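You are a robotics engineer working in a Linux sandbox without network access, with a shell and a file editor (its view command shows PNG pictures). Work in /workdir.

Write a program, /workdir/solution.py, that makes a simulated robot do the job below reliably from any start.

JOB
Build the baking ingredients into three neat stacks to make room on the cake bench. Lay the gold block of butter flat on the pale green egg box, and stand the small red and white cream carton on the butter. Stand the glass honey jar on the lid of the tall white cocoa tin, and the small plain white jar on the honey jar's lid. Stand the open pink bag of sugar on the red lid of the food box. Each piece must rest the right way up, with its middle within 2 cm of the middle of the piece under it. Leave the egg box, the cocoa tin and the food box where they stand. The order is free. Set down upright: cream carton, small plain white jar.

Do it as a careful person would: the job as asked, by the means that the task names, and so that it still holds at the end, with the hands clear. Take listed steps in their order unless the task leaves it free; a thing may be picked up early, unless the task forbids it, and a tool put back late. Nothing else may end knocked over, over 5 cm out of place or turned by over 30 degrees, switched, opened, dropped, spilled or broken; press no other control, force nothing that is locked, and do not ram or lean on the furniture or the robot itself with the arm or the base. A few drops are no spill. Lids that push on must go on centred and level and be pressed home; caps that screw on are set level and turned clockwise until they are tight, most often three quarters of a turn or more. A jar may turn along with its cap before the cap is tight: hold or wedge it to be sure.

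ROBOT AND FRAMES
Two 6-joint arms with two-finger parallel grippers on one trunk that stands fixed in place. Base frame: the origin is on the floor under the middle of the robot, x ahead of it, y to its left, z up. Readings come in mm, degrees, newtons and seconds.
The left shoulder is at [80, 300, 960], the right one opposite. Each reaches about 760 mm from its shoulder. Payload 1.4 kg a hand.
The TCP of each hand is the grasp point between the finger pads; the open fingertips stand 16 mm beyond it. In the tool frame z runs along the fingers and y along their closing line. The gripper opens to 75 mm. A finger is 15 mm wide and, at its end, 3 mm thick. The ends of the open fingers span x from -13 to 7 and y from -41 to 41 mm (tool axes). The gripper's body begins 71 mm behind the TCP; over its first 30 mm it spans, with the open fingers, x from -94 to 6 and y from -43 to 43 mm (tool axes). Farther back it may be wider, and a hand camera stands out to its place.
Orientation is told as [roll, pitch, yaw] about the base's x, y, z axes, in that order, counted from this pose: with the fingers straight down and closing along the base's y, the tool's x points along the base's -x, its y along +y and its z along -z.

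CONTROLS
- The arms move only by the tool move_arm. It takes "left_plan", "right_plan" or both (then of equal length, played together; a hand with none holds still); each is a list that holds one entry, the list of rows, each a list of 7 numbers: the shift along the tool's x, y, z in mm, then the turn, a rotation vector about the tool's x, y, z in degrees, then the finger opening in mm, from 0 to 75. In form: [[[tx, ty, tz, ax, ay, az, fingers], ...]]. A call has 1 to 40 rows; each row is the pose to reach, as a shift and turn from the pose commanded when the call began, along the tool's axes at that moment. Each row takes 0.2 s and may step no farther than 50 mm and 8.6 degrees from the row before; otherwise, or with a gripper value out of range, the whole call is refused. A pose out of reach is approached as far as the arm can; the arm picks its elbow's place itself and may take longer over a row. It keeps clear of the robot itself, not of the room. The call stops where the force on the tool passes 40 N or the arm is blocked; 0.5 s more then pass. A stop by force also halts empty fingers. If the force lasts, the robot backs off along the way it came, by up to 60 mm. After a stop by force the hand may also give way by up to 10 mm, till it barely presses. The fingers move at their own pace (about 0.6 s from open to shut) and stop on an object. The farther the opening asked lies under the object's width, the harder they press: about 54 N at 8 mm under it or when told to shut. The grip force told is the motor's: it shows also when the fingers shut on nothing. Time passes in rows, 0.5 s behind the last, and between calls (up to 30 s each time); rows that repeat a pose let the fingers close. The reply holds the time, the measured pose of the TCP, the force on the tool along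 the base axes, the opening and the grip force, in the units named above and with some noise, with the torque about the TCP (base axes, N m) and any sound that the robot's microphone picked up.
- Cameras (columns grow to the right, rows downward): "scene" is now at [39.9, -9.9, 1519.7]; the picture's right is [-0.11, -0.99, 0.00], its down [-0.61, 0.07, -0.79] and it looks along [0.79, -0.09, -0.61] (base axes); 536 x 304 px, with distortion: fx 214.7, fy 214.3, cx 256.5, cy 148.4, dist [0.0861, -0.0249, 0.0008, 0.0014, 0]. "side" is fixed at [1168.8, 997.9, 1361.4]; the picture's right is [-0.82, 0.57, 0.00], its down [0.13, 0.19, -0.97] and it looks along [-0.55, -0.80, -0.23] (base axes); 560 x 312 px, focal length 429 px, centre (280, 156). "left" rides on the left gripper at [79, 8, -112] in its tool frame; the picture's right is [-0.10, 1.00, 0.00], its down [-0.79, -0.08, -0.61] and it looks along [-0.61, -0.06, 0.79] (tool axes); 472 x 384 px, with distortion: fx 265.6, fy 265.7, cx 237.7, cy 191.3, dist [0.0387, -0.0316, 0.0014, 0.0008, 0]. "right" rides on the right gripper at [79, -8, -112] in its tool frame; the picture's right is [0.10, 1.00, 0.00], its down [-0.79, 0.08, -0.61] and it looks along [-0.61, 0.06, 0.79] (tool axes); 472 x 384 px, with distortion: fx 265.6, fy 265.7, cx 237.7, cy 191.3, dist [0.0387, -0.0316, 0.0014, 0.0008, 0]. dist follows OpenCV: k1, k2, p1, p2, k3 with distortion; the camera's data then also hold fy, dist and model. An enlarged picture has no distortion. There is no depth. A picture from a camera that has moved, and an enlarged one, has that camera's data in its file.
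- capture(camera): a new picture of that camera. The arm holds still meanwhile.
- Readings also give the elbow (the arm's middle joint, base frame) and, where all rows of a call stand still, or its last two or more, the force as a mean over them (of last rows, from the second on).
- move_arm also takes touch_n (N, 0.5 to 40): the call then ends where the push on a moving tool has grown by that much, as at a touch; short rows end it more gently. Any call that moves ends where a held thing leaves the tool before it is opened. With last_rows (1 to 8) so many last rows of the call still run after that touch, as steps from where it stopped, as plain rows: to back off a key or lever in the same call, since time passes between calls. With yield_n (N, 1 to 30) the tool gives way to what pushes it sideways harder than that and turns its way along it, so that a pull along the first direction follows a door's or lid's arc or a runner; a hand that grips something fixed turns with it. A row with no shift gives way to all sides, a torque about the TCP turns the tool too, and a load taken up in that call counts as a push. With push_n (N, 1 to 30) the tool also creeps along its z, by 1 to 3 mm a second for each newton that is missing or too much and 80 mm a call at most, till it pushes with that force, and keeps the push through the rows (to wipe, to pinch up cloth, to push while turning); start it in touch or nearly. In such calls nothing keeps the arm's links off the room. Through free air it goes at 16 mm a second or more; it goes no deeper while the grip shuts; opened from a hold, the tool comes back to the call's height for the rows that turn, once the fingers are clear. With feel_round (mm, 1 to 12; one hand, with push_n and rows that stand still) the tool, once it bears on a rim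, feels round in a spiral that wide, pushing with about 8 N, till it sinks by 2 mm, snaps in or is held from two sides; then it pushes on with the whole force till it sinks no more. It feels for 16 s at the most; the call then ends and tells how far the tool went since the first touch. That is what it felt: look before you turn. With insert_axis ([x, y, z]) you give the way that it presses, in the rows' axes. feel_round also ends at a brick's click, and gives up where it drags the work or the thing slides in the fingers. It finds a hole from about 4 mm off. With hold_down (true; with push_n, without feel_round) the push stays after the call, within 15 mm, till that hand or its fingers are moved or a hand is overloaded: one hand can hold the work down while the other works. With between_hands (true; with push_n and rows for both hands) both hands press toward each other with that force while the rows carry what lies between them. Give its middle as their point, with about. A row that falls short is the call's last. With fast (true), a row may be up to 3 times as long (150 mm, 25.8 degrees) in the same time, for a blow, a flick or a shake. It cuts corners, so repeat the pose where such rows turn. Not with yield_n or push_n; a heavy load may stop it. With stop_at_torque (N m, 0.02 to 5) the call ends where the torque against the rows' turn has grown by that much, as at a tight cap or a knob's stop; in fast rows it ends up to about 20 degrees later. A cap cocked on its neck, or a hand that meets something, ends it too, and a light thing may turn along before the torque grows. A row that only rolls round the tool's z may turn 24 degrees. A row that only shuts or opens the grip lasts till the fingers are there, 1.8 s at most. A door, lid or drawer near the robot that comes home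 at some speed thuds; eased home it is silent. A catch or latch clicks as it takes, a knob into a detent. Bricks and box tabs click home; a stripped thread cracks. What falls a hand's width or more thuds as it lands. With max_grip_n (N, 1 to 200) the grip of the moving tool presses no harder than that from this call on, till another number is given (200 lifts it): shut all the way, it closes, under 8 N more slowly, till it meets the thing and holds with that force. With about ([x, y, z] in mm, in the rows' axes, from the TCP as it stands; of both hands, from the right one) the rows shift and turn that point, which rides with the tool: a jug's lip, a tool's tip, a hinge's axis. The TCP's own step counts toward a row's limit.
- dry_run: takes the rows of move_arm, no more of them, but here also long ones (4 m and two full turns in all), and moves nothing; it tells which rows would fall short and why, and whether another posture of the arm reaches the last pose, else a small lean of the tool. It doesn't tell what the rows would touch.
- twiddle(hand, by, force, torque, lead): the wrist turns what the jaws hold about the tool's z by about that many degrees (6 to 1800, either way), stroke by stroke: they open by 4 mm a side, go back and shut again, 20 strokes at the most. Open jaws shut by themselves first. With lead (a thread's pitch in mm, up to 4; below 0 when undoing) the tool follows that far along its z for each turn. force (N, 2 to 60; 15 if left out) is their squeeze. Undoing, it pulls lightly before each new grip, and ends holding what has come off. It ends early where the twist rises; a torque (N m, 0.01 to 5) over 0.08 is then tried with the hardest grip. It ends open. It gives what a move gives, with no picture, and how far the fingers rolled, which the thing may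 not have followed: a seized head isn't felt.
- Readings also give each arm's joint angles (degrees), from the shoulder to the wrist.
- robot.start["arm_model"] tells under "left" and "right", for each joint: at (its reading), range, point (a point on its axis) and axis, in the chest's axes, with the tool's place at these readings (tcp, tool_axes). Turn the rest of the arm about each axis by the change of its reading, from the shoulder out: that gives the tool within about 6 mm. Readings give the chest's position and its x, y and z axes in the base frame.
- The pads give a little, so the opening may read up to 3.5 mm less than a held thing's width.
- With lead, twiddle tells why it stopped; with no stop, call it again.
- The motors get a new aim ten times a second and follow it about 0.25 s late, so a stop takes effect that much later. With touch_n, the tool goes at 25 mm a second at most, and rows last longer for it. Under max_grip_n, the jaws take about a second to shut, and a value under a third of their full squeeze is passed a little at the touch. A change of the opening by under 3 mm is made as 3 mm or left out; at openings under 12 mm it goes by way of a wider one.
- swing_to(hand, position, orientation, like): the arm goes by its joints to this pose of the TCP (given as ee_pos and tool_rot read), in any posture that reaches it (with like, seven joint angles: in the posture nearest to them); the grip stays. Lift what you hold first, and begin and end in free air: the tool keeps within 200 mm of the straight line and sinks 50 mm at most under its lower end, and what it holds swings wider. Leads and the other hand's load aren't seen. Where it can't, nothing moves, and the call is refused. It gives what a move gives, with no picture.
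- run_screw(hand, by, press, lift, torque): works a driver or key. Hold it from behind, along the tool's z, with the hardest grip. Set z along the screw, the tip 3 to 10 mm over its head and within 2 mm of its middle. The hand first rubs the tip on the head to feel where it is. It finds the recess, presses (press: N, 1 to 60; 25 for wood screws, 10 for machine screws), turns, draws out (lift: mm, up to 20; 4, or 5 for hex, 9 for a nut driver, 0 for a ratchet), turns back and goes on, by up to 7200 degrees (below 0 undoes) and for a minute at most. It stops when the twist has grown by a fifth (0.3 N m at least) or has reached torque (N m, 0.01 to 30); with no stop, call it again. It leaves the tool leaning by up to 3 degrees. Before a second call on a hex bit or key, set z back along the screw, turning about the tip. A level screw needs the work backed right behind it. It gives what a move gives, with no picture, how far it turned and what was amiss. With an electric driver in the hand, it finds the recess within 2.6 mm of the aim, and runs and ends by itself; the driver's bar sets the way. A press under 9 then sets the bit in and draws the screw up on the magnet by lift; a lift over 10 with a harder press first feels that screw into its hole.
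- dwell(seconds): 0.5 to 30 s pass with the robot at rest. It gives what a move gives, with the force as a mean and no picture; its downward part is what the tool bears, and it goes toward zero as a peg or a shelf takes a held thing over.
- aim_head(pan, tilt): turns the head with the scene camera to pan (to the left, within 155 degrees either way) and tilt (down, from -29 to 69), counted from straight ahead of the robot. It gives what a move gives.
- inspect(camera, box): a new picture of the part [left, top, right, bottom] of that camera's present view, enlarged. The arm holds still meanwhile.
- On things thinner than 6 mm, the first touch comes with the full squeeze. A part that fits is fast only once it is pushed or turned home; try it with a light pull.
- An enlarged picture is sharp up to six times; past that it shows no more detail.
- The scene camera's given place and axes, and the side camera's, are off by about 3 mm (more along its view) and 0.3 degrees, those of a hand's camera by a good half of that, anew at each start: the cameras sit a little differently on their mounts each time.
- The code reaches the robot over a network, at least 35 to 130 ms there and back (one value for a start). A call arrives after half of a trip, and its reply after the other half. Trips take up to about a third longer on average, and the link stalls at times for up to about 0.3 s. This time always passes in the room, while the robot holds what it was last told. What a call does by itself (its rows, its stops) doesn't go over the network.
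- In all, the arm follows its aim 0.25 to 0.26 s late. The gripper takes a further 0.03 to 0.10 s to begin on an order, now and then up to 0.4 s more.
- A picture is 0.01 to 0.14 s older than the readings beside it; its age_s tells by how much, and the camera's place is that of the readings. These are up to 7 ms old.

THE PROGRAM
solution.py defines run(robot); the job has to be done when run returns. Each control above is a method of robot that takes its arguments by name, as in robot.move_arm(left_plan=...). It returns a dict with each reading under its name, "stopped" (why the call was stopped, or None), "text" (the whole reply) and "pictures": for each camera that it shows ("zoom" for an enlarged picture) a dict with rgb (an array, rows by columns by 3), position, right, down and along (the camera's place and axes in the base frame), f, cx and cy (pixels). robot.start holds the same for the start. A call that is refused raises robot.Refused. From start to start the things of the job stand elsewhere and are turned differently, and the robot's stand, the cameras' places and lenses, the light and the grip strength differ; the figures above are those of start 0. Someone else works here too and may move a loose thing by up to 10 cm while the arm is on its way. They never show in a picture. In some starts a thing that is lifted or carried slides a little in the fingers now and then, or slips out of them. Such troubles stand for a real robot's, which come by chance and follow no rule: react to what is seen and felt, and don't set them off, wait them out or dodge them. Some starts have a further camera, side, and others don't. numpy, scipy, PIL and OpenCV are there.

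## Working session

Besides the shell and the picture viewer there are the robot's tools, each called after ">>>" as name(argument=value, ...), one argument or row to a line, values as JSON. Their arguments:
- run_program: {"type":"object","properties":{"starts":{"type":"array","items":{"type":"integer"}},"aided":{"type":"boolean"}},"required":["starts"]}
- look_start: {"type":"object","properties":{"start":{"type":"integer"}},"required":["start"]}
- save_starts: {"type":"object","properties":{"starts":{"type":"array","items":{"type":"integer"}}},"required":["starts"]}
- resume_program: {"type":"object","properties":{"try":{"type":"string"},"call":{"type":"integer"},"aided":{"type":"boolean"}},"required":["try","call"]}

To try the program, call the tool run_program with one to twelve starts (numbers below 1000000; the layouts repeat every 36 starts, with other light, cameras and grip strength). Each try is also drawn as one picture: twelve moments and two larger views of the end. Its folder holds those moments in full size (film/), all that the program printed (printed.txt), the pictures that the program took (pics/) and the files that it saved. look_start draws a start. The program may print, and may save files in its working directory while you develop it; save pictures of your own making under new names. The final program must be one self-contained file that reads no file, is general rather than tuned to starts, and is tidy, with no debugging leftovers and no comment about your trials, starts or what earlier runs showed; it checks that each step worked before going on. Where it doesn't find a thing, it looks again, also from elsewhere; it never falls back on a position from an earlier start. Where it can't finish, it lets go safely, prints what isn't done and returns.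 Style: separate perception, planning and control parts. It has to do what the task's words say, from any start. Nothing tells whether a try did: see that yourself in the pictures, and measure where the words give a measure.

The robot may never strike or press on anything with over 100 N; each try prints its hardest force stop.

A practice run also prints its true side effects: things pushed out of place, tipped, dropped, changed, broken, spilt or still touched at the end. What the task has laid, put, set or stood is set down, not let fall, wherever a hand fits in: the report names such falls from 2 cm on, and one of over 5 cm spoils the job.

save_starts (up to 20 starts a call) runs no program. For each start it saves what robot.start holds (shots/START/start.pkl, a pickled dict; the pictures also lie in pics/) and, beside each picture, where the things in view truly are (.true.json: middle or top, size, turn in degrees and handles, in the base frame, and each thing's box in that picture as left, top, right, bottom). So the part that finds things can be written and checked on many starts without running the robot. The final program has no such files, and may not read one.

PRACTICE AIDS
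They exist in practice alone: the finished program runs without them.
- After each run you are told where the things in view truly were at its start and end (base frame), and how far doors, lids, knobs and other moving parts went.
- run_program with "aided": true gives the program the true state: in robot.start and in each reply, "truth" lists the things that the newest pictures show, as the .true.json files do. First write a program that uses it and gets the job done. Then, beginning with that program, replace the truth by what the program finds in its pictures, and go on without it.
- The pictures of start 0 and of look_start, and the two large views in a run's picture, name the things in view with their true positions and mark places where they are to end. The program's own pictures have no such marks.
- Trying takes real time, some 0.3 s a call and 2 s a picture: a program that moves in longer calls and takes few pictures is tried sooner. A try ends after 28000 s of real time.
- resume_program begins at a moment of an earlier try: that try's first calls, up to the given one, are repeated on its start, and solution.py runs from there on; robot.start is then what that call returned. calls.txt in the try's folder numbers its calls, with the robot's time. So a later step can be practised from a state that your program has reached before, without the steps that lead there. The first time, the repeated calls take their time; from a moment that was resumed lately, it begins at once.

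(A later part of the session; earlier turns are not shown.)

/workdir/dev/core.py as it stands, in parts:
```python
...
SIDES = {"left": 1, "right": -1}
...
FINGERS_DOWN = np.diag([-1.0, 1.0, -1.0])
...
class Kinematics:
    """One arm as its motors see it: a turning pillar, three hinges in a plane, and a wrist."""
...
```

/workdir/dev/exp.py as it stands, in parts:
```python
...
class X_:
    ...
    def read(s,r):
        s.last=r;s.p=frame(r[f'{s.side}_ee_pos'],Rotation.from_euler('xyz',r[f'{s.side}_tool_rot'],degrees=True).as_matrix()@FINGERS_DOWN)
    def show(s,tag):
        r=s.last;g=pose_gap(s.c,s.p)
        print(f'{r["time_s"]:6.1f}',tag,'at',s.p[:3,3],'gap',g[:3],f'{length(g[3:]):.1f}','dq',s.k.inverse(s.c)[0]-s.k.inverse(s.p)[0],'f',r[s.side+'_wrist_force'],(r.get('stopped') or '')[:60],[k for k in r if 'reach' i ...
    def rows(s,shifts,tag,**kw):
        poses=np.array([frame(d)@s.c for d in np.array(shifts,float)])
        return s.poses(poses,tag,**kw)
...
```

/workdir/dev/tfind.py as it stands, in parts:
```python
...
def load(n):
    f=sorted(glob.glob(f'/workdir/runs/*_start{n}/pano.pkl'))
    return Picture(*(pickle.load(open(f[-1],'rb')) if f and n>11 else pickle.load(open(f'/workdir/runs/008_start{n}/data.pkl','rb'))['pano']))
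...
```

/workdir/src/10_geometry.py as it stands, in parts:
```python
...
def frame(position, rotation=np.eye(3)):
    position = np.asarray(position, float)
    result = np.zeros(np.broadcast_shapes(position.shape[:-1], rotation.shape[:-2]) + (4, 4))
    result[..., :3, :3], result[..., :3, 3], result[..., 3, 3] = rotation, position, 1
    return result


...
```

```bash
cd /workdir; cut -c1-230 runs/014_start1/printed.txt
```

```text
 104.4 up at [ 455.2  -45.6 1115.8] gap [-3.7 -5.  88. ] 16.7 dq [ 0.4 -3.9 -3.6 -9.7  1.6 -0.7] f [-0.8, -2.3, -15.4]  
 105.4 out 0 at [ 470.3  -49.1 1131.6] gap [ 1.2 -1.5 80.2] 16.0 dq [ 0.  -2.2 -3.9 -9.9  0.9  0. ] f [-3.7, -4.1, -11.4]  
 106.4 up 0 at [ 471.5  -48.1 1144.5] gap [-0.  -2.5 82.3] 16.4 dq [ -0.   -2.3  -3.9 -10.    0.8   0.1] f [-3.8, -2.5, -13.3]  
 107.6 still 0 at [ 471.5  -48.1 1144.6] gap [-0.  -2.5 82.2] 16.4 dq [  0.   -2.3  -4.  -10.    1.    0.1] f [-4.2, -3.8, -11.7]  
 108.6 down 0 at [ 471.1  -48.3 1135.4] gap [ 0.4 -2.3 76.4] 16.3 dq [ -0.   -2.5  -2.5 -11.3   0.8   0.1] f [0.2, 1.5, -7.1]  
 109.6 out 1 at [ 490.7  -49.4 1130.8] gap [ 0.8 -1.2 89. ] 17.2 dq [ -0.1  -2.6  -4.2 -10.2   0.5   0.2] f [-4.3, -2.8, -13.0]  
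 110.5 up 1 at [ 492.5  -47.9 1149.7] gap [-1.  -2.7 85.1] 16.6 dq [ -0.   -2.6  -3.8 -10.    0.5   0.3] f [-4.3, -3.2, -13.2]  
 111.7 still 1 at [ 492.6  -47.9 1149.7] gap [-1.1 -2.7 85.1] 16.6 dq [ -0.   -2.6  -3.8 -10.    0.5   0.3] f [-3.6, -3.1, -11.8]  
 112.7 down 1 at [ 491.6  -48.1 1139. ] gap [-0.1 -2.5 80.8] 16.9 dq [ -0.1  -2.8  -2.4 -11.5   0.4   0.2] f [0.8, 1.9, -7.0]  
 113.7 out 2 at [ 511.9  -48.2 1135.9] gap [-0.4 -2.4 91.9] 17.4 dq [ -0.   -2.8  -4.  -10.3   0.6   0.3] f [-6.6, -5.1, -13.7]  
 114.7 up 2 at [ 513.2  -46.4 1154.5] gap [-1.7 -4.2 88.3] 16.9 dq [ -0.1  -2.8  -3.7 -10.1   0.5   0.4] f [-3.2, -2.4, -12.4]  
 115.9 still 2 at [ 513.2  -46.4 1154.6] gap [-1.7 -4.2 88.2] 16.9 dq [ -0.1  -2.8  -3.7 -10.1   0.5   0.3] f [-3.7, -3.7, -12.4]  
 116.9 down 2 at [ 512.9  -47.3 1141.8] gap [-1.4 -3.3 86. ] 17.4 dq [ -0.1  -3.1  -2.4 -11.6   0.5   0.3] f [-3.6, -2.5, -9.2]  
 117.9 out 3 at [ 532.8  -47.6 1142.1] gap [-1.3 -3.  93.7] 17.6 dq [ -0.   -2.9  -3.8 -10.6   0.6   0.3] f [-6.1, -3.9, -13.5]  
 118.9 up 3 at [ 534.2  -46.1 1159. ] gap [-2.7 -4.5 91.8] 17.3 dq [ -0.   -2.9  -3.7 -10.4   0.7   0.3] f [-7.6, -6.9, -16.3]  
 120.0 still 3 at [ 534.3  -46.4 1159.1] gap [-2.8 -4.2 91.7] 17.2 dq [ -0.   -2.9  -3.7 -10.5   0.6   0.3] f [-5.0, -4.0, -12.7]  
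 121.5 down 3 at [ 521.2  -52.1 1062.9] gap [ 10.3   1.5 172.9] 34.2 dq [ -0.2  -6.5  -5.2 -22.1   1.7   0.4] f [0.3, 0.1, -10.2] stopped in row 2 (right hand): the arm was blocked; the comm 
time_s: 121.5 / left_ee_pos: [130.0, 520.3, 1030.2] / left_tool_rot: [0.2, -10.0, 59.6] / left_wrist_force: [0.4, -0.5, -0.5] / left_ft_torque: [-0.01, -0.01, 0.01] / left_opening: 75.0 / left_grasp_force: 0.2 / left_joint angles:
 122.4 swing at [ 535.2  -40.7 1127. ] gap [ -3.7  -9.9 108.8] 19.4 dq [ -0.   -4.4  -3.6 -11.6   2.1  -0.4] f [-0.2, -0.1, -12.7]  
     time_s: 122.4 / left_ee_pos: [130.1, 520.3, 1030.2] / left_tool_rot: [0.2, -10.0, 59.6] / left_wrist_force: [0.2, 0.4, 0.1] / left_ft_torque: [-0.03, -0.02, 0.03] / left_opening: 75.0 / left_grasp_force: 0.0 / left
 123.2 swing at [ 535.2  -40.7 1127.4] gap [ -3.7  -9.9 108.4] 19.4 dq [ -0.1  -4.4  -3.6 -11.4   1.9  -0.3] f [0.3, 0.2, -11.3]  
     time_s: 123.2 / left_ee_pos: [130.1, 520.3, 1030.2] / left_tool_rot: [0.2, -10.0, 59.6] / left_wrist_force: [-0.5, -0.1, 0.3] / left_ft_torque: [0.03, 0.01, -0.03] / left_opening: 75.0 / left_grasp_force: 0.2 / lef
 124.2 out 4 at [ 551.4  -46.5 1151.4] gap [ 0.1 -4.1 92.4] 17.1 dq [ -0.2  -2.4  -4.2 -10.3   0.8   0.3] f [-5.4, -4.4, -11.6]  
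 125.2 up 4 at [ 555.4  -43.2 1160.7] gap [-3.9 -7.4 98.1] 17.5 dq [ -0.2  -3.2  -4.1 -10.1   0.8   0.2] f [-5.1, -3.0, -13.1]  
 126.4 still 4 at [ 555.4  -43.2 1160.8] gap [-3.9 -7.4 98. ] 17.5 dq [ -0.1  -3.1  -4.1 -10.1   1.    0.2] f [-4.2, -4.7, -13.4]  
 127.9 down 4 at [ 542.   -48.3 1059.9] gap [  9.5  -2.3 183.9] 34.8 dq [ -0.3  -7.1  -5.5 -21.9   2.1   0.3] f [-0.9, 0.7, -10.5] stopped in row 2 (right hand): the arm was blocked; the comm 
time_s: 127.9 / left_ee_pos: [130.1, 520.3, 1030.2] / left_tool_rot: [0.2, -10.0, 59.6] / left_wrist_force: [0.7, -0.5, -1.2] / left_ft_torque: [0.02, 0.02, 0.01] / left_opening: 75.0 / left_grasp_force: 0.0 / left_joint angles: [
 128.8 swing at [ 557.   -39.  1130.5] gap [ -5.5 -11.6 113.3] 19.5 dq [ -0.1  -4.7  -3.7 -11.1   1.8  -0.2] f [1.8, 1.8, -10.1]  
     time_s: 128.8 / left_ee_pos: [130.1, 520.3, 1030.2] / left_tool_rot: [0.2, -10.0, 59.6] / left_wrist_force: [-0.8, -0.7, 0.0] / left_ft_torque: [0.01, -0.02, 0.01] / left_opening: 75.0 / left_grasp_force: 0.1 / lef
 129.6 swing at [ 557.3  -40.  1131.5] gap [ -5.8 -10.6 112.3] 19.2 dq [ -0.2  -4.8  -3.7 -10.9   1.3  -0.2] f [2.4, 1.4, -11.1]  
     time_s: 129.6 / left_ee_pos: [130.1, 520.3, 1030.2] / left_tool_rot: [0.2, -10.0, 59.6] / left_wrist_force: [0.7, 0.9, -0.2] / left_ft_torque: [0.01, 0.03, 0.02] / left_opening: 75.0 / left_grasp_force: 0.0 / left_
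 130.6 out 5 at [ 573.1  -46.  1156.4] gap [-1.6 -4.6 95.4] 17.2 dq [ -0.1  -2.5  -4.2 -10.4   0.8   0.1] f [-4.3, -2.5, -11.4]  
 132.1 up 5 at [ 565.1  -47.3 1079.7] gap [  6.4  -3.3 187.1] 34.1 dq [ -0.2  -6.4  -7.  -20.5   1.9   0.3] f [1.0, 1.4, -9.2] stopped in row 2 (right hand): the arm was blocked; the comm 
time_s: 132.1 / left_ee_pos: [130.1, 520.3, 1030.2] / left_tool_rot: [0.2, -10.0, 59.6] / left_wrist_force: [0.7, 0.7, -0.8] / left_ft_torque: [-0.03, -0.02, 0.03] / left_opening: 75.0 / left_grasp_force: 0.1 / left_joint angles: 
 132.9 swing at [ 580.9  -37.7 1147.7] gap [ -9.4 -12.9 119.1] 19.8 dq [ -0.1  -4.9  -4.1 -10.7   1.7   0. ] f [3.5, 2.2, -9.4]  
     time_s: 132.9 / left_ee_pos: [130.1, 520.3, 1030.2] / left_tool_rot: [0.2, -10.0, 59.6] / left_wrist_force: [0.1, -0.3, -1.1] / left_ft_torque: [-0.02, 0.01, 0.03] / left_opening: 75.0 / left_grasp_force: 0.0 / lef
 133.7 swing at [ 580.9  -38.4 1148.3] gap [ -9.4 -12.2 118.5] 19.7 dq [ -0.1  -4.9  -4.2 -10.6   1.5   0. ] f [0.3, -0.5, -13.3]  
     time_s: 133.7 / left_ee_pos: [130.1, 520.3, 1030.2] / left_tool_rot: [0.2, -10.0, 59.6] / left_wrist_force: [0.0, -0.2, 0.2] / left_ft_torque: [-0.03, 0.03, 0.01] / left_opening: 75.0 / left_grasp_force: 0.2 / left
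 135.4 still 5 at [ 569.   -41.8 1067.5] gap [  2.5  -8.8 199.3] 34.9 dq [ -0.2  -8.1  -6.5 -20.2   2.8  -0.1] f [0.5, 1.3, -7.5] stopped in row 3 (right hand): the arm was blocked; the comm 
time_s: 135.4 / left_ee_pos: [130.1, 520.3, 1030.2] / left_tool_rot: [0.2, -10.0, 59.6] / left_wrist_force: [0.8, 0.5, 0.0] / left_mean force: [0.05, -0.03, -0.09] / left_ft_torque: [-0.01, -0.02, -0.03] / left_opening: 75.0 / lef
 136.2 swing at [ 580.4  -38.6 1146.6] gap [ -8.9 -12.  120.2] 20.2 dq [  0.   -4.8  -4.1 -11.4   1.9  -0.2] f [5.6, 4.7, -7.7]  
     time_s: 136.2 / left_ee_pos: [130.2, 520.3, 1030.2] / left_tool_rot: [0.2, -10.0, 59.6] / left_wrist_force: [0.5, 0.3, 0.2] / left_ft_torque: [0.0, 0.0, 0.0] / left_opening: 75.0 / left_grasp_force: 0.2 / left_join
 137.0 swing at [ 579.8  -38.2 1151.8] gap [ -8.3 -12.4 115. ] 19.7 dq [ -0.   -4.6  -3.6 -11.4   1.9  -0.2] f [0.3, -0.2, -11.1]  
     time_s: 137.0 / left_ee_pos: [130.1, 520.3, 1030.2] / left_tool_rot: [0.2, -10.0, 59.6] / left_wrist_force: [0.2, -0.6, -0.1] / left_ft_torque: [0.0, 0.0, 0.0] / left_opening: 75.0 / left_grasp_force: 0.1 / left_jo
 138.5 down 5 at [ 566.5  -44.1 1066.3] gap [  5.   -6.5 185.5] 33.6 dq [ -0.2  -7.6  -4.9 -21.2   2.6  -0.4] f [2.0, 2.0, -7.6] stopped in row 2 (right hand): the arm was blocked; the comm 
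time_s: 138.5 / left_ee_pos: [130.1, 520.3, 1030.2] / left_tool_rot: [0.2, -10.0, 59.6] / left_wrist_force: [0.3, 0.3, -0.6] / left_ft_torque: [0.0, 0.0, 0.01] / left_opening: 75.0 / left_grasp_force: 0.0 / left_joint angles: [-71
 139.4 swing at [ 578.4  -39.5 1130.8] gap [ -6.9 -11.1 121. ] 20.3 dq [ -0.1  -5.   -3.9 -11.5   1.7  -0.4] f [0.7, 0.2, -12.6]  
     time_s: 139.4 / left_ee_pos: [130.0, 520.3, 1030.2] / left_tool_rot: [0.2, -10.0, 59.6] / left_wrist_force: [0.1, 0.0, 0.1] / left_ft_torque: [-0.01, -0.03, -0.02] / left_opening: 75.0 / left_grasp_force: 0.1 / lef
 140.2 swing at [ 578.1  -40.1 1134.1] gap [ -6.6 -10.5 117.7] 19.9 dq [ -0.1  -4.8  -3.8 -11.4   1.5  -0.3] f [-0.5, 0.0, -13.9]  
     time_s: 140.2 / left_ee_pos: [130.1, 520.3, 1030.2] / left_tool_rot: [0.2, -10.0, 59.6] / left_wrist_force: [0.2, -1.0, -0.6] / left_ft_torque: [0.0, -0.03, 0.0] / left_opening: 75.0 / left_grasp_force: 0.1 / left_
 141.1 out 6 at [ 594.5  -44.  1164.5] gap [-3.  -6.6 95.3] 16.9 dq [ -0.2  -2.8  -3.7 -10.4   0.6   0. ] f [-6.1, -4.7, -12.8]  
 142.1 up 6 at [ 597.6  -42.1 1169.4] gap [ -6.1  -8.5 105.4] 18.2 dq [ -0.2  -3.4  -4.1 -10.7   0.6  -0. ] f [-7.4, -3.1, -14.2]  
 143.3 still 6 at [ 597.6  -42.1 1169.6] gap [ -6.1  -8.5 105.2] 18.2 dq [ -0.2  -3.4  -4.1 -10.7   0.6  -0. ] f [-5.2, -4.3, -13.3]  
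 144.8 down 6 at [ 586.3  -45.5 1065.8] gap [  5.2  -5.1 194. ] 34.8 dq [ -0.3  -7.8  -5.2 -21.8   1.6   0.1] f [-2.9, 0.5, -3.1] stopped in row 2 (right hand): the arm was blocked; the comm 
time_s: 144.8 / left_ee_pos: [130.0, 520.3, 1030.2] / left_tool_rot: [0.2, -10.0, 59.6] / left_wrist_force: [1.1, -0.5, -0.3] / left_ft_torque: [0.02, 0.0, -0.01] / left_opening: 75.0 / left_grasp_force: 0.0 / left_joint angles: [
 145.7 swing at [ 601.2  -36.9 1132.7] gap [ -9.7 -13.7 127.1] 20.8 dq [ -0.1  -5.6  -3.7 -11.5   1.9  -0.1] f [5.3, 5.0, -9.8]  
     time_s: 145.7 / left_ee_pos: [130.1, 520.3, 1030.2] / left_tool_rot: [0.2, -10.0, 59.6] / left_wrist_force: [-0.7, 0.8, -0.5] / left_ft_torque: [-0.02, 0.04, -0.01] / left_opening: 75.0 / left_grasp_force: 0.1 / le
 146.5 swing at [ 600.4  -38.5 1139.7] gap [ -8.9 -12.1 120.1] 20.0 dq [ -0.1  -5.1  -3.5 -11.3   1.5  -0. ] f [4.4, 3.1, -8.9]  
     time_s: 146.5 / left_ee_pos: [130.1, 520.3, 1030.2] / left_tool_rot: [0.2, -10.0, 59.6] / left_wrist_force: [0.6, -0.9, -0.7] / left_ft_torque: [0.0, -0.01, -0.01] / left_opening: 75.0 / left_grasp_force: 0.0 / lef
 147.5 out 7 at [ 616.7  -43.6 1169.3] gap [-5.2 -7.  98.5] 17.3 dq [ -0.1  -2.9  -3.8 -10.4   0.7   0.3] f [-5.2, -4.0, -12.7]  
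 148.6 up 7 at [ 619.3  -42.4 1176.3] gap [ -7.8  -8.2 106.5] 18.3 dq [ -0.1  -3.1  -4.5 -10.5   0.9   0.2] f [-15.3, -9.3, -18.2]  
 149.7 still 7 at [ 619.4  -42.2 1176.8] gap [ -7.9  -8.4 106. ] 18.2 dq [ -0.1  -3.1  -4.5 -10.4   0.8   0.3] f [-7.0, -4.0, -14.9]  
 151.2 down 7 at [ 610.   -44.1 1065.7] gap [  1.5  -6.5 202.1] 35.0 dq [ -0.2  -8.1  -5.7 -20.8   1.7   0.4] f [5.1, 1.8, -8.0] stopped in row 2 (right hand): the arm was blocked; the comm 
time_s: 151.2 / left_ee_pos: [130.0, 520.3, 1030.2] / left_tool_rot: [0.2, -10.0, 59.6] / left_wrist_force: [0.4, 0.5, -0.7] / left_ft_torque: [0.01, -0.04, 0.02] / left_opening: 75.0 / left_grasp_force: 0.1 / left_joint angles: [
 152.1 swing at [ 623.3  -37.1 1135.1] gap [-11.8 -13.5 132.7] 20.9 dq [ -0.   -5.5  -4.4 -11.    1.7  -0.1] f [-2.9, -2.1, -13.8]  
     time_s: 152.1 / left_ee_pos: [130.2, 520.3, 1030.2] / left_tool_rot: [0.2, -10.0, 59.6] / left_wrist_force: [-0.4, 1.0, 0.1] / left_ft_torque: [0.04, -0.03, -0.02] / left_opening: 75.0 / left_grasp_force: 0.0 / lef
 152.9 swing at [ 623.5  -36.3 1138.7] gap [-12.  -14.3 129.1] 20.5 dq [ -0.1  -5.6  -3.9 -11.    1.8  -0.1] f [2.7, 1.6, -11.0]  
     time_s: 152.9 / left_ee_pos: [130.1, 520.3, 1030.2] / left_tool_rot: [0.2, -10.0, 59.6] / left_wrist_force: [-0.2, -0.5, 0.3] / left_ft_torque: [0.0, 0.02, -0.01] / left_opening: 75.0 / left_grasp_force: 0.0 / left
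 153.9 out 8 at [ 637.9  -40.9 1177.4] gap [-6.4 -9.7 98.4] 17.0 dq [ -0.3  -2.9  -3.8 -10.2   0.8   0.2] f [-5.6, -3.0, -11.5]  
 154.9 up 8 at [ 640.9  -39.5 1185.2] gap [ -9.4 -11.1 105.6] 18.2 dq [ -0.2  -3.1  -4.3 -10.6   0.9   0.1] f [-14.4, -9.1, -18.9]  
 156.1 still 8 at [ 640.7  -39.8 1186. ] gap [ -9.2 -10.8 104.8] 18.0 dq [ -0.2  -2.9  -4.5 -10.4   0.9   0.2] f [-8.4, -4.0, -13.6]  
 157.6 down 8 at [ 633.3  -40.6 1066.3] gap [ -1.8 -10.  209.5] 35.4 dq [ -0.3  -8.8  -5.2 -21.2   1.6   0.2] f [-1.5, 0.4, -9.0] stopped in row 2 (right hand): the arm was blocked; the comm 
time_s: 157.6 / left_ee_pos: [130.0, 520.3, 1030.2] / left_tool_rot: [0.2, -10.0, 59.6] / left_wrist_force: [0.1, -0.6, -0.3] / left_ft_torque: [0.0, 0.01, -0.02] / left_opening: 75.0 / left_grasp_force: 0.1 / left_joint angles: [
 158.4 swing at [ 647.2  -33.3 1134.7] gap [-15.7 -17.3 141.1] 22.0 dq [ -0.2  -6.9  -2.6 -12.5   1.8  -0.2] f [0.1, 0.6, -11.1]  
     time_s: 158.4 / left_ee_pos: [130.0, 520.4, 1030.2] / left_tool_rot: [0.2, -10.0, 59.6] / left_wrist_force: [0.1, -0.5, 0.0] / left_ft_torque: [-0.03, 0.0, -0.02] / left_opening: 75.0 / left_grasp_force: 0.1 / left
 159.2 swing at [ 645.2  -35.2 1144.6] gap [-13.7 -15.4 131.2] 20.9 dq [ -0.2  -6.   -2.8 -12.1   1.4  -0.1] f [8.9, 3.9, -6.0]  
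     time_s: 159.2 / left_ee_pos: [130.0, 520.3, 1030.2] / left_tool_rot: [0.2, -10.0, 59.6] / left_wrist_force: [0.7, -0.4, 0.1] / left_ft_torque: [-0.01, -0.01, 0.01] / left_opening: 75.0 / left_grasp_force: 0.0 / lef
```

```bash
cd /workdir; cat > solution.py <<'E'
import sys; sys.path.insert(0,'/workdir/dev')
from exp import *
def run(robot):
    x=X_(robot,1,'011_start1',57)
    x.rows([[0,0,25*i] for i in range(1,7)],'up')
    c1=frame([190,0,60])@x.c
    def reset():
        r=robot.swing_to(hand='right',position=c1[:3,3].round(2).tolist(),orientation=Rotation.from_matrix(c1[:3,:3]@FINGERS_DOWN).as_euler('xyz',degrees=True).round(2).tolist());x.read(r);x.c=c1
    def t(tag,rows,**kw):
        reset()
        try: x.rows(rows,tag,**kw)
        except robot.Refused as e: print(tag,'refused',e)
    D=[[0,0,-15]]*2
    reset();x.show('reset')
    t('plain',D);t('one row',D[:1]);t('still1',[[0,0,0]]);t('still 8',[[0,0,0]]*8)
    t('touch',D,touch_n=40);t('fast',D,fast=True);t('yield',D,yield_n=30);t('torque',D,stop_at_torque=5);t('grip',D,max_grip_n=50);t('about',D,about=[0,0,-150])
    t('up15',[[0,0,15]]*2);t('up30',[[0,0,30]]*2);t('up30 x1',[[0,0,30]]);t('up45 x1',[[0,0,45]]);t('up30 x6',[[0,0,30]]*6)
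    t('down 45',[[0,0,-45]]*2);t('down then up',[[0,0,-30],[0,0,-30],[0,0,-30],[0,0,0]]);t('side 30',[[0,30,0]]);t('in 30',[[-30,0,0]]);t('out 30',[[30,0,0]])
    t('long',[[0,0,0]]*20+[[-20*i,0,0] for i in range(1,11)]+[[-200,0,-20]]*3)
E
```

```text
(no output)
```

>>> resume_program(
  try="011_start1",
  call=57,
)

```text
start 1: the program crashed; ended at 105 s after 2 calls; force stops 0; side effects: sugar bag is still touched; picture: runs/015_start1/film.png
truly, at the start (base frame, mm): butter pack middle [494.0, 47.0, 930.0], turned 0.0 degrees; egg box middle [538.0, 161.0, 945.0], turned -176.0 degrees; light cream carton middle [452.0, 273.0, 976.0], turned -109.0 degrees; honey jar middle [424.0, -159.0, 958.0], turned -133.0 degrees; lid middle [573.0, -355.0, 1030.0], turned 156.0 degrees; small jar middle [480.0, -280.0, 943.0], turned -90.0 degrees; lid middle [424.0, -159.0, 1002.0], turned -133.0 degrees; bag of sugar middle [442.0, -57.0, 979.0], turned 0.0 degrees; lid middle [610.0, -40.0, 969.0], turned -90.0 degrees; jar lid middle [480.0, -280.0, 973.0], turned -90.0 degrees; lid middle [452.0, 273.0, 1041.0], turned -109.0 degrees; cocoa tin middle [573.0, -355.0, 973.0], turned 156.0 degrees; top tool unit drawer middle [612.0, -285.0, 780.0], slid to 0.0 (shut 0.0, open 475.0); second tool unit drawer middle [612.0, -285.0, 636.0], slid to 0.0 (shut 0.0, open 475.0); left tin cupboard door middle [414.0, 464.0, 511.0], turned to 0.0 degrees (shut 0.0, open 108.0); food box middle [610.0, -40.0, 940.0], turned -90.0 degrees
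truly, at the end (base frame, mm): butter pack middle [494.0, 47.0, 930.0], turned 0.0 degrees; egg box middle [538.0, 161.0, 945.0], turned -176.0 degrees; light cream carton middle [452.0, 273.0, 976.0], turned -109.0 degrees; honey jar middle [574.0, -354.0, 1087.0], turned -165.0 degrees; lid middle [573.0, -355.0, 1030.0], turned 155.0 degrees; small jar middle [480.0, -280.0, 943.0], turned -90.0 degrees; lid middle [574.0, -354.0, 1132.0], turned -165.0 degrees; bag of sugar middle [454.0, -40.0, 1160.0], turned 0.0 degrees; lid middle [610.0, -40.0, 969.0], turned -90.0 degrees; food box middle [610.0, -40.0, 940.0], turned -90.0 degrees; jar lid middle [480.0, -280.0, 973.0], turned -90.0 degrees; lid middle [452.0, 273.0, 1041.0], turned -109.0 degrees; cocoa tin middle [573.0, -355.0, 973.0], turned 155.0 degrees; baseball cake middle [785.0, 215.0, 1028.0], turned -65.0 degrees
truly, parts that move: top tool unit drawer slides from 0 (shut) to 475 (open) mm: 0 at the start, 0 to 0 on the way, 0 at the end; second tool unit drawer slides from 0 (shut) to 475 (open) mm: 0 at the start, 0 to 0 on the way, 0 at the end; left tin cupboard door turns from 0 (shut) to 108 (open) degrees: 0 at the start, 0 to 0 on the way, 0 at the end; turntable plate turns from 0 (shut) to 360 (open) degrees: 0 at the start, 0 to 0 on the way, 0 at the end
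 104.8 up at [ 458.2  -42.4 1169.5] gap [-6.7 -8.2 84.3] 16.1 dq [ 0.3 -3.3 -3.7 -9.5  1.4 -0.7] f [-3.2, -5.6, -15.9]  
Traceback (most recent call last):
  File "solution.py", line 14, in run
    reset();x.show('reset')
    ~~~~~^^
  File "solution.py", line 8, in reset
    r=robot.swing_to(hand='right',position=c1[:3,3].round(2).tolist(),orientation=Rotation.from_matrix(c1[:3,:3]@FINGERS_DOWN).as_euler('xyz',degrees=True).round(2).tolist());x.read(r);x.c=c1
Refused: it found no way there; nothing moved
```

```bash
cd /workdir; cut -c1-230 runs/015_start1/printed.txt
```

```text
 104.8 up at [ 458.2  -42.4 1169.5] gap [-6.7 -8.2 84.3] 16.1 dq [ 0.3 -3.3 -3.7 -9.5  1.4 -0.7] f [-3.2, -5.6, -15.9]  
Traceback (most recent call last):
  File "solution.py", line 14, in run
    reset();x.show('reset')
    ~~~~~^^
  File "solution.py", line 8, in reset
    r=robot.swing_to(hand='right',position=c1[:3,3].round(2).tolist(),orientation=Rotation.from_matrix(c1[:3,:3]@FINGERS_DOWN).as_euler('xyz',degrees=True).round(2).tolist());x.read(r);x.c=c1
Refused: it found no way there; nothing moved
```

```bash
cd /workdir; sed -i 's/frame(\[190,0,60\])/frame([160,0,15])/' solution.py
```

```text
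(no output)
```

>>> resume_program(
  try="011_start1",
  call=57,
)

```text
start 1: the program ran to its end; ended at 159 s after 44 calls; force stops 1, the hardest at 40 N; side effects: sugar bag is still touched; picture: runs/016_start1/film.png
truly, at the start (base frame, mm): butter pack middle [494.0, 47.0, 930.0], turned 0.0 degrees; egg box middle [538.0, 161.0, 945.0], turned -176.0 degrees; light cream carton middle [452.0, 273.0, 976.0], turned -109.0 degrees; honey jar middle [424.0, -159.0, 958.0], turned -133.0 degrees; lid middle [573.0, -355.0, 1030.0], turned 156.0 degrees; small jar middle [480.0, -280.0, 943.0], turned -90.0 degrees; lid middle [424.0, -159.0, 1002.0], turned -133.0 degrees; bag of sugar middle [442.0, -57.0, 979.0], turned 0.0 degrees; lid middle [610.0, -40.0, 969.0], turned -90.0 degrees; jar lid middle [480.0, -280.0, 973.0], turned -90.0 degrees; lid middle [452.0, 273.0, 1041.0], turned -109.0 degrees; cocoa tin middle [573.0, -355.0, 973.0], turned 156.0 degrees; top tool unit drawer middle [612.0, -285.0, 780.0], slid to 0.0 (shut 0.0, open 475.0); second tool unit drawer middle [612.0, -285.0, 636.0], slid to 0.0 (shut 0.0, open 475.0); left tin cupboard door middle [414.0, 464.0, 511.0], turned to 0.0 degrees (shut 0.0, open 108.0); food box middle [610.0, -40.0, 940.0], turned -90.0 degrees
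truly, at the end (base frame, mm): butter pack middle [494.0, 47.0, 930.0], turned 0.0 degrees; egg box middle [538.0, 161.0, 945.0], turned -176.0 degrees; light cream carton middle [452.0, 273.0, 976.0], turned -109.0 degrees; honey jar middle [574.0, -354.0, 1087.0], turned -165.0 degrees; lid middle [573.0, -355.0, 1030.0], turned 155.0 degrees; small jar middle [480.0, -280.0, 943.0], turned -90.0 degrees; lid middle [574.0, -354.0, 1132.0], turned -165.0 degrees; bag of sugar middle [409.0, -39.0, 1168.0], turned 3.0 degrees; lid middle [623.0, -36.0, 969.0], turned -92.0 degrees; food box middle [623.0, -36.0, 940.0], turned -92.0 degrees; jar lid middle [480.0, -280.0, 973.0], turned -90.0 degrees; lid middle [452.0, 273.0, 1041.0], turned -109.0 degrees; cocoa tin middle [573.0, -355.0, 973.0], turned 155.0 degrees
truly, parts that move: top tool unit drawer slides from 0 (shut) to 475 (open) mm: 0 at the start, 0 to 0 on the way, 0 at the end; second tool unit drawer slides from 0 (shut) to 475 (open) mm: 0 at the start, 0 to 0 on the way, 0 at the end; left tin cupboard door turns from 0 (shut) to 108 (open) degrees: 0 at the start, 0 to 0 on the way, 0 at the end; turntable plate turns from 0 (shut) to 360 (open) degrees: 0 at the start, 0 to 0 on the way, 0 at the end
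 2.9  -6.  190.2] 33.2 dq [ -0.1  -7.8  -4.4 -21.2   2.2  -0.4] f [-2.3, -0.9, -6.9] stopped in row 2 (right hand): the arm was blocked; the comm 
 123.8 yield at [ 609.6  -44.9 1063.1] gap [  1.9  -5.7 190.7] 33.2 dq [ -0.   -8.   -4.1 -21.2   2.2  -0.3] f [-0.2, -0.1, -5.5] stopped in row 2 (right hand): the arm was blocked; the comm 
 126.2 torque at [ 609.   -44.5 1062.5] gap [  2.5  -6.1 191.3] 33.4 dq [ -0.   -8.   -4.2 -21.4   2.4  -0.4] f [1.2, 1.5, -6.5] stopped in row 2 (right hand): the arm was blocked; the comm 
 128.6 grip at [ 608.1  -45.7 1062. ] gap [  3.4  -4.9 191.8] 33.7 dq [ -0.1  -7.9  -4.3 -21.6   2.1  -0.4] f [0.9, 0.8, -5.4] stopped in row 2 (right hand): the arm was blocked; the comm 
 131.0 about at [ 609.1  -44.  1061.7] gap [  2.4  -6.6 192.1] 33.7 dq [ -0.1  -8.3  -3.7 -21.9   2.4  -0.4] f [1.0, 2.4, -3.9] stopped in row 2 (right hand): the arm was blocked; the comm 
 132.9 up15 at [ 619.8  -41.4 1181. ] gap [ -8.3  -9.2 102.8] 17.6 dq [  0.   -3.1  -4.  -10.5   1.2  -0.2] f [-5.8, -3.7, -12.5]  
 134.7 up30 at [ 621.2  -40.6 1202. ] gap [ -9.7 -10.   96.8] 16.9 dq [  0.   -3.   -3.6 -10.4   1.2  -0.3] f [-6.0, -3.9, -13.7]  
 136.5 up30 x1 at [ 621.6  -40.7 1203.7] gap [-10.1  -9.9  95.1] 16.6 dq [ -0.   -3.3  -2.9 -10.6   1.   -0.3] f [-3.9, -1.5, -12.5]  
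 138.4 up45 x1 at [ 612.6  -43.7 1099.7] gap [ -1.1  -6.9 214.1] 34.2 dq [ -0.1   0.8 -25.3  -9.7   1.6  -0.1] f [-2.7, -1.5, -10.7] stopped in row 1 (right hand): the force on the tool passed  
 141.1 up30 x6 at [ 623.2  -39.1 1195.8] gap [-11.7 -11.5 103. ] 17.5 dq [  0.   -3.4  -3.9 -10.2   1.5  -0.1] f [-3.9, -2.4, -12.0]  
 143.6 down 45 at [ 604.6  -48.3 1056.1] gap [  6.9  -2.3 167.7] 29.7 dq [ -0.1  -6.2  -4.3 -19.5   1.9  -0.5] f [-2.0, -1.1, -4.1] stopped in row 2 (right hand): the arm was blocked; the comm 
 146.0 down then up at [ 617.6  -43.1 1166.6] gap [ -6.1  -7.5 102.2] 17.5 dq [ -0.   -3.2  -3.6 -11.    0.9  -0.4] f [-5.2, -4.5, -13.5]  
 147.6 side 30 at [ 618.7  -13.1 1163.3] gap [ -7.2  -7.5 105.5] 18.1 dq [  0.1  -3.1  -4.3 -10.8   1.1  -0.4] f [-12.7, -7.9, -18.1]  
 149.2 in 30 at [ 593.   -41.1 1157.7] gap [-11.5  -9.5 111.1] 19.2 dq [  0.2  -5.2  -2.  -12.2   1.1  -0.2] f [12.4, 8.7, -3.6]  
 150.9 out 30 at [ 648.8  -41.7 1159. ] gap [ -7.3  -8.9 109.8] 18.7 dq [ -0.3  -3.6  -3.6 -11.2   0.5   0.3] f [-12.8, -6.5, -16.8]  
 159.1 long at [ 417.5  -41.4 1174.6] gap [-6.  -9.2 74.2] 16.1 dq [  0.2  -3.5  -2.3 -10.9   0.9  -0.8] f [3.0, 4.1, -6.3]
```

```bash
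cd /workdir; cut -c1-230 runs/016_start1/printed.txt
```

```text
 104.8 up at [ 458.2  -42.2 1170.3] gap [-6.7 -8.4 83.5] 16.0 dq [ 0.3 -3.3 -3.6 -9.5  1.5 -0.7] f [-0.3, -1.8, -13.4]  
 106.1 reset at [ 618.5  -47.3 1158.7] gap [ -7.   -3.3 110.1] 19.1 dq [  0.1  -3.4  -4.4 -11.    0.3   0.5] f [-9.3, -7.3, -15.5]  
 108.3 plain at [ 608.8  -51.8 1064.5] gap [  2.7   1.2 189.3] 33.6 dq [  0.2  -7.3  -5.2 -20.7   1.2   0.7] f [1.2, 0.8, -6.9] stopped in row 2 (right hand): the arm was blocked; the comm 
 110.5 one row at [ 609.   -48.  1064.2] gap [  2.5  -2.6 189.6] 33.8 dq [  0.1  -7.8  -3.9 -21.9   2.1   0.1] f [0.3, 0.6, -8.3] stopped in row 1 (right hand): the arm was blocked; the comm 
 112.7 still1 at [ 611.9  -43.9 1065. ] gap [ -0.4  -6.7 203.8] 34.6 dq [  0.1  -8.2  -6.  -20.4   2.4  -0.1] f [2.1, 1.0, -6.7] stopped in row 1 (right hand): the arm was blocked; the comm 
 116.3 still 8 at [ 610.6  -43.6 1065. ] gap [  0.9  -7.  203.8] 35.0 dq [  0.1  -8.1  -5.7 -21.2   2.9  -0.2] f [3.5, 2.1, -6.5] stopped in row 8 (right hand): the arm was blocked; the comm 
 119.1 touch at [ 608.5  -45.3 1064. ] gap [  3.   -5.3 189.8] 33.5 dq [  0.   -7.8  -4.  -21.8   2.4  -0.3] f [1.8, 1.3, -4.9] stopped in row 2 (right hand): the arm was blocked; the comm 
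 121.5 fast at [ 608.6  -44.6 1063.6] gap [  2.9  -6.  190.2] 33.2 dq [ -0.1  -7.8  -4.4 -21.2   2.2  -0.4] f [-2.3, -0.9, -6.9] stopped in row 2 (right hand): the arm was blocked; the comm 
 123.8 yield at [ 609.6  -44.9 1063.1] gap [  1.9  -5.7 190.7] 33.2 dq [ -0.   -8.   -4.1 -21.2   2.2  -0.3] f [-0.2, -0.1, -5.5] stopped in row 2 (right hand): the arm was blocked; the comm 
 126.2 torque at [ 609.   -44.5 1062.5] gap [  2.5  -6.1 191.3] 33.4 dq [ -0.   -8.   -4.2 -21.4   2.4  -0.4] f [1.2, 1.5, -6.5] stopped in row 2 (right hand): the arm was blocked; the comm 
 128.6 grip at [ 608.1  -45.7 1062. ] gap [  3.4  -4.9 191.8] 33.7 dq [ -0.1  -7.9  -4.3 -21.6   2.1  -0.4] f [0.9, 0.8, -5.4] stopped in row 2 (right hand): the arm was blocked; the comm 
 131.0 about at [ 609.1  -44.  1061.7] gap [  2.4  -6.6 192.1] 33.7 dq [ -0.1  -8.3  -3.7 -21.9   2.4  -0.4] f [1.0, 2.4, -3.9] stopped in row 2 (right hand): the arm was blocked; the comm 
 132.9 up15 at [ 619.8  -41.4 1181. ] gap [ -8.3  -9.2 102.8] 17.6 dq [  0.   -3.1  -4.  -10.5   1.2  -0.2] f [-5.8, -3.7, -12.5]  
 134.7 up30 at [ 621.2  -40.6 1202. ] gap [ -9.7 -10.   96.8] 16.9 dq [  0.   -3.   -3.6 -10.4   1.2  -0.3] f [-6.0, -3.9, -13.7]  
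 136.5 up30 x1 at [ 621.6  -40.7 1203.7] gap [-10.1  -9.9  95.1] 16.6 dq [ -0.   -3.3  -2.9 -10.6   1.   -0.3] f [-3.9, -1.5, -12.5]  
 138.4 up45 x1 at [ 612.6  -43.7 1099.7] gap [ -1.1  -6.9 214.1] 34.2 dq [ -0.1   0.8 -25.3  -9.7   1.6  -0.1] f [-2.7, -1.5, -10.7] stopped in row 1 (right hand): the force on the tool passed  
 141.1 up30 x6 at [ 623.2  -39.1 1195.8] gap [-11.7 -11.5 103. ] 17.5 dq [  0.   -3.4  -3.9 -10.2   1.5  -0.1] f [-3.9, -2.4, -12.0]  
 143.6 down 45 at [ 604.6  -48.3 1056.1] gap [  6.9  -2.3 167.7] 29.7 dq [ -0.1  -6.2  -4.3 -19.5   1.9  -0.5] f [-2.0, -1.1, -4.1] stopped in row 2 (right hand): the arm was blocked; the comm 
 146.0 down then up at [ 617.6  -43.1 1166.6] gap [ -6.1  -7.5 102.2] 17.5 dq [ -0.   -3.2  -3.6 -11.    0.9  -0.4] f [-5.2, -4.5, -13.5]  
 147.6 side 30 at [ 618.7  -13.1 1163.3] gap [ -7.2  -7.5 105.5] 18.1 dq [  0.1  -3.1  -4.3 -10.8   1.1  -0.4] f [-12.7, -7.9, -18.1]  
 149.2 in 30 at [ 593.   -41.1 1157.7] gap [-11.5  -9.5 111.1] 19.2 dq [  0.2  -5.2  -2.  -12.2   1.1  -0.2] f [12.4, 8.7, -3.6]  
 150.9 out 30 at [ 648.8  -41.7 1159. ] gap [ -7.3  -8.9 109.8] 18.7 dq [ -0.3  -3.6  -3.6 -11.2   0.5   0.3] f [-12.8, -6.5, -16.8]  
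 159.1 long at [ 417.5  -41.4 1174.6] gap [-6.  -9.2 74.2] 16.1 dq [  0.2  -3.5  -2.3 -10.9   0.9  -0.8] f [3.0, 4.1, -6.3]  
```

```bash
cd /workdir; cat > tmp/a.py <<'E'
import sys,pickle,re; sys.path.insert(0,'/workdir/dev')
from core import *
np.set_printoptions(linewidth=220,suppress=True,precision=2)
for s in (1,2,5,7):
    st=pickle.load(open(f'shots/{s}/start.pkl','rb'));M=pickle.load(open(f'runs/011_start{s}/moves.pkl','rb'))
    chest=frame(st["chest position"], np.array(st["chest axes"]).T);K={d:Kinematics(st['arm_model'][d],chest) for d in SIDES}
    log=open(f'runs/011_start{s}/log.txt').read()
    stops={int(n)-1 for n in re.findall(r'Trouble.*\n(?:      .*\n)*\[ *[\d.]+ #(\d+)\]',log)}
    print('start',s,sorted(stops)[:3])
    print('  inverse-read', np.array([m['q']-np.delete(m['read'],2) for m in M]).mean(0),np.array([m['q']-np.delete(m['read'],2) for m in M]).std(0))
    bad=set()
    for m in M:
        if m['n'] in stops: bad.add(m['side'])
        if m['side'] in bad or m['opening']<74: continue
        d=m['q']-m['q0']
        if np.abs(d).max()>3:
            c=m['cmds'];v=c[-1]-c[max(len(c)-5,0)]
            print(m['side'][0],m['n'],len(c),'v',v.round(1),'lag*s',(c[-1]-m['q'])*np.sign(v),'q',m['q'].round(0))
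E
python3 tmp/a.py
```

```text
start 1 [58, 88, 110]
  inverse-read [ 0.02  0.05 -0.05  0.    0.    0.01] [0.04 0.05 0.06 0.07 0.07 0.04]
l 1 20 v [-6.4  2.2 -3.6 -0.3  0.1  3. ] lag*s [ 0.36 -0.02  0.15  0.08 -0.18  0.34] q [-71.  -7.  99.  78.  88. -12.]
r 2 20 v [-8.2  4.4 -5.3 -0.7 -0.1  1.2] lag*s [ 0.21 -0.    0.24  0.2   0.24  0.2 ] q [-71.  -7.  99.  79.  88. -12.]
r 4 21 v [  0.6   9.   -0.3 -11.9  -6.3  -3.8] lag*s [0.16 0.6  0.39 0.45 0.49 0.32] q [ 19. -30. 141.  10.  88.   0.]
r 8 4 v [ 0.2  3.  -0.2 -2.8  0.2  0.1] lag*s [0.5  0.2  0.46 0.6  0.55 0.1 ] q [ 19. -25. 140.   6.  87.  -0.]
r 14 11 v [ 0.2  3.5 -1.1 -2.5  0.1  0.1] lag*s [0.37 0.32 0.54 0.54 0.73 0.43] q [ 20. -10. 138.  -7.  88.   0.]
r 37 14 v [ 0.  -1.8  0.5  1.2  0.   0. ] lag*s [ 0.1   0.77  0.46  0.76  0.13 -0.02] q [-5.  0. 90. 31. 92.  2.]
r 38 18 v [-9.4  4.4 -1.5  2.3 -0.2 -4.1] lag*s [0.23 0.09 0.33 0.26 0.13 0.29] q [-69.  -8. 100.  81.  90.  -8.]
r 40 22 v [-3.5  7.9 -0.9 -9.9 -5.5 -3. ] lag*s [ 0.12  0.47  0.54  0.38 -0.04 -0.15] q [ 60.  -1. 144. -41. 151.  10.]
r 46 11 v [-1.8  2.  -2.  -0.3 -1.8 -0.4] lag*s [0.19 0.62 0.71 0.51 0.2  0.61] q [ 48.  11. 134. -47. 139.   8.]
start 2 [46, 70, 96]
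  inverse-read [ 0.02  0.02 -0.06  0.04  0.03 -0.  ] [0.04 0.04 0.06 0.06 0.06 0.04]
l 1 20 v [-8.2  4.3 -5.2 -0.7 -0.1  1.2] lag*s [ 0.25  0.46  0.77 -0.04  0.11  0.16] q [-71.  -8. 100.  78.  88. -12.]
r 2 20 v [-8.2  4.3 -5.2 -0.7 -0.1  1.2] lag*s [0.26 0.47 0.59 0.23 0.2  0.35] q [-71.  -8. 100.  79.  88. -12.]
r 4 20 v [  0.6   9.3  -1.3 -11.8  -5.5  -4. ] lag*s [-0.12 -0.28  0.6  -0.21  0.27  0.39] q [ 23. -22. 137.   5.  94.  -0.]
r 7 4 v [-0.2  2.9 -0.5 -2.4 -0.2 -0.1] lag*s [0.29 0.07 0.48 0.44 0.68 0.33] q [ 23. -19. 136.   3.  94.  -1.]
r 12 11 v [-0.2  3.3 -1.4 -2.  -0.1 -0.1] lag*s [0.21 0.45 0.15 1.23 0.23 0.37] q [ 21.  -3. 132.  -8.  93.  -1.]
r 29 13 v [ 0.  -2.1  1.1  1.1  0.   0. ] lag*s [0.06 0.6  0.3  0.49 0.08 0.28] q [ 7.  9. 80. 32. 90. -3.]
r 30 21 v [-8.   4.4 -2.1  1.4 -0.1 -3.5] lag*s [ 0.13  0.05  0.19 -0.    0.22  0.04] q [-70.  -8.  99.  80.  88. -14.]
r 32 22 v [-2.   7.1 -2.4 -6.  -4.  -2. ] lag*s [ 0.71  0.63  1.44 -0.26  0.9   0.22] q [ 41.   2. 126. -19. 129.  10.]
r 36 11 v [-1.1  2.5 -2.5 -0.3 -1.  -0.4] lag*s [0.27 0.64 0.2  1.45 0.36 0.56] q [ 32.  18. 112. -22. 121.   7.]
start 5 [19, 95, 116]
  inverse-read [ 0.   -0.03  0.01  0.02  0.    0.01] [0.04 0.04 0.07 0.08 0.07 0.05]
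l 1 20 v [-8.1  4.3 -5.1 -0.8 -0.1  1.3] lag*s [0.01 0.25 0.4  0.18 0.27 0.5 ] q [-72.  -8. 100.  79.  88. -12.]
r 2 20 v [-8.1  4.4 -5.3 -0.7 -0.1  1.3] lag*s [ 0.29 -0.02  0.2   0.25  0.13  0.32] q [-71.  -7.  99.  79.  88. -12.]
r 4 21 v [-2.1  7.4 -1.8 -7.3 -4.1 -2.2] lag*s [0.28 0.27 0.5  0.33 0.37 0.12] q [ 40.  -1. 131. -17. 128.  13.]
r 7 4 v [-1.3  2.2 -1.4 -1.1 -1.2 -0.5] lag*s [0.18 0.42 0.35 0.89 0.14 0.36] q [ 38.   2. 128. -18. 126.  12.]
r 11 11 v [-1.1  2.6 -2.3 -0.5 -1.1 -0.4] lag*s [0.15 0.48 0.49 0.46 0.25 0.15] q [ 32.  14. 119. -23. 121.   9.]
l 122 23 v [-2.3  6.4 -2.8 -5.2 -3.  -2.2] lag*s [0.87 0.73 0.8  1.17 0.47 0.74] q [ 50.  12. 120. -10. 136.  21.]
l 127 11 v [-1.2  2.3 -2.2 -0.6 -1.1 -0.7] lag*s [0.92 0.89 0.9  1.22 0.7  0.82] q [ 41.  26. 110. -18. 129.  15.]
l 143 14 v [ 1.  -1.3  1.   1.1  0.9  0.9] lag*s [-0.32  0.6  -0.37  0.16  0.55 -0.33] q [ 33.  30.  79.  17. 142.  26.]
l 144 26 v [-7.1  5.6 -3.7  1.7 -0.6 -4.8] lag*s [ 0.1   0.53  0.5   0.17  0.44 -0.37] q [-69.  -7.  98.  80.  89. -11.]
l 146 19 v [-1.2  6.6 -2.1 -7.7 -0.9 -3.3] lag*s [0.75 0.64 0.99 0.82 0.2  0.37] q [ 35.   6. 111.  18. 151.  38.]
l 148 4 v [-1.6  0.9  0.3 -3.1 -1.2 -2.2] lag*s [ 0.84  0.63 -0.35  0.97  0.51  0.55] q [ 33.   8. 111.  14. 149.  35.]
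l 155 11 v [-1.6  1.7 -0.7 -2.3 -1.4 -1.5] lag*s [0.7  0.85 1.   1.01 0.5  0.79] q [ 24.  14. 111.   1. 144.  26.]
l 183 13 v [-0.1 -2.6  2.2  0.4 -0.1 -0. ] lag*s [0.62 0.67 0.13 0.3  0.39 0.05] q [15. 11. 87. 13. 88. -3.]
l 184 22 v [-7.   4.6 -2.8  1.6 -0.1 -2.7] lag*s [ 0.37  0.49  0.41  0.01  0.5  -0.15] q [-68.  -7.  99.  81.  90. -11.]
start 7 [59, 90, 143]
  inverse-read [-0.02  0.03 -0.03 -0.   -0.02 -0.01] [0.04 0.04 0.05 0.07 0.07 0.04]
l 1 20 v [-8.3  4.4 -5.3 -0.7 -0.1  1.2] lag*s [0.09 0.41 0.47 0.2  0.16 0.41] q [-71.  -8. 100.  79.  88. -12.]
r 2 20 v [-8.1  4.4 -5.3 -0.7 -0.1  1.3] lag*s [0.36 0.28 0.34 0.36 0.37 0.05] q [-71.  -8. 100.  79.  88. -12.]
r 4 20 v [  0.8   8.    0.6 -12.4  -5.3  -3.9] lag*s [0.07 0.53 0.37 0.69 0.58 0.68] q [ 23. -32. 141.  15.  94.   1.]
r 7 4 v [-0.3  3.  -0.1 -2.9 -0.2 -0.1] lag*s [ 0.09  0.38 -0.52  0.87  0.22  0.23] q [ 23. -28. 141.  10.  93.  -0.]
r 13 11 v [-0.2  3.6 -1.  -2.6 -0.2 -0.1] lag*s [0.31 0.16 0.38 0.68 0.66 0.19] q [ 22. -11. 139.  -3.  93.  -0.]
r 37 13 v [ 0.1 -2.1  1.   1.1  0.   0. ] lag*s [ 0.16  0.62  0.18  0.66  0.16 -0.04] q [ 7.  7. 83. 33. 90. -2.]
r 38 20 v [-8.7  4.9 -2.4  1.6 -0.2 -3.6] lag*s [0.06 0.62 0.71 0.45 0.06 0.28] q [-69.  -8. 100.  81.  87. -11.]
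r 40 22 v [-3.4  8.2 -1.  -9.6 -5.5 -2.4] lag*s [ 0.44  0.37  0.51  0.15  0.64 -0.1 ] q [ 56.  -3. 147. -42. 145.   5.]
r 46 11 v [-1.7  2.1 -2.1 -0.2 -1.7 -0.3] lag*s [ 0.17  0.18  0.73 -0.23  0.54 -0.12] q [ 44.  10. 136. -45. 133.   2.]
l 96 21 v [ -3.5   8.   -0.4 -12.8  -4.3  -5.5] lag*s [0.97 0.42 0.01 0.94 0.4  0.64] q [ 64.   4. 143. -34. 152.  18.]
l 106 11 v [-1.9  2.  -1.7 -1.  -1.8 -0.8] lag*s [1.17 0.45 0.54 0.72 1.14 0.84] q [ 52.  16. 136. -45. 141.  11.]
l 123 13 v [-1.2 -2.3  2.   0.5 -1.2 -0.3] lag*s [ 0.76  0.27 -0.18  0.48  0.75  0.65] q [ -0.   7. 125. -32.  54.  -9.]
l 124 27 v [-4.3  3.9 -3.2  2.4  0.5 -0.5] lag*s [ 0.08  0.77  0.77  0.15  0.04 -0.15] q [-71.  -8.  99.  77.  87. -13.]
```

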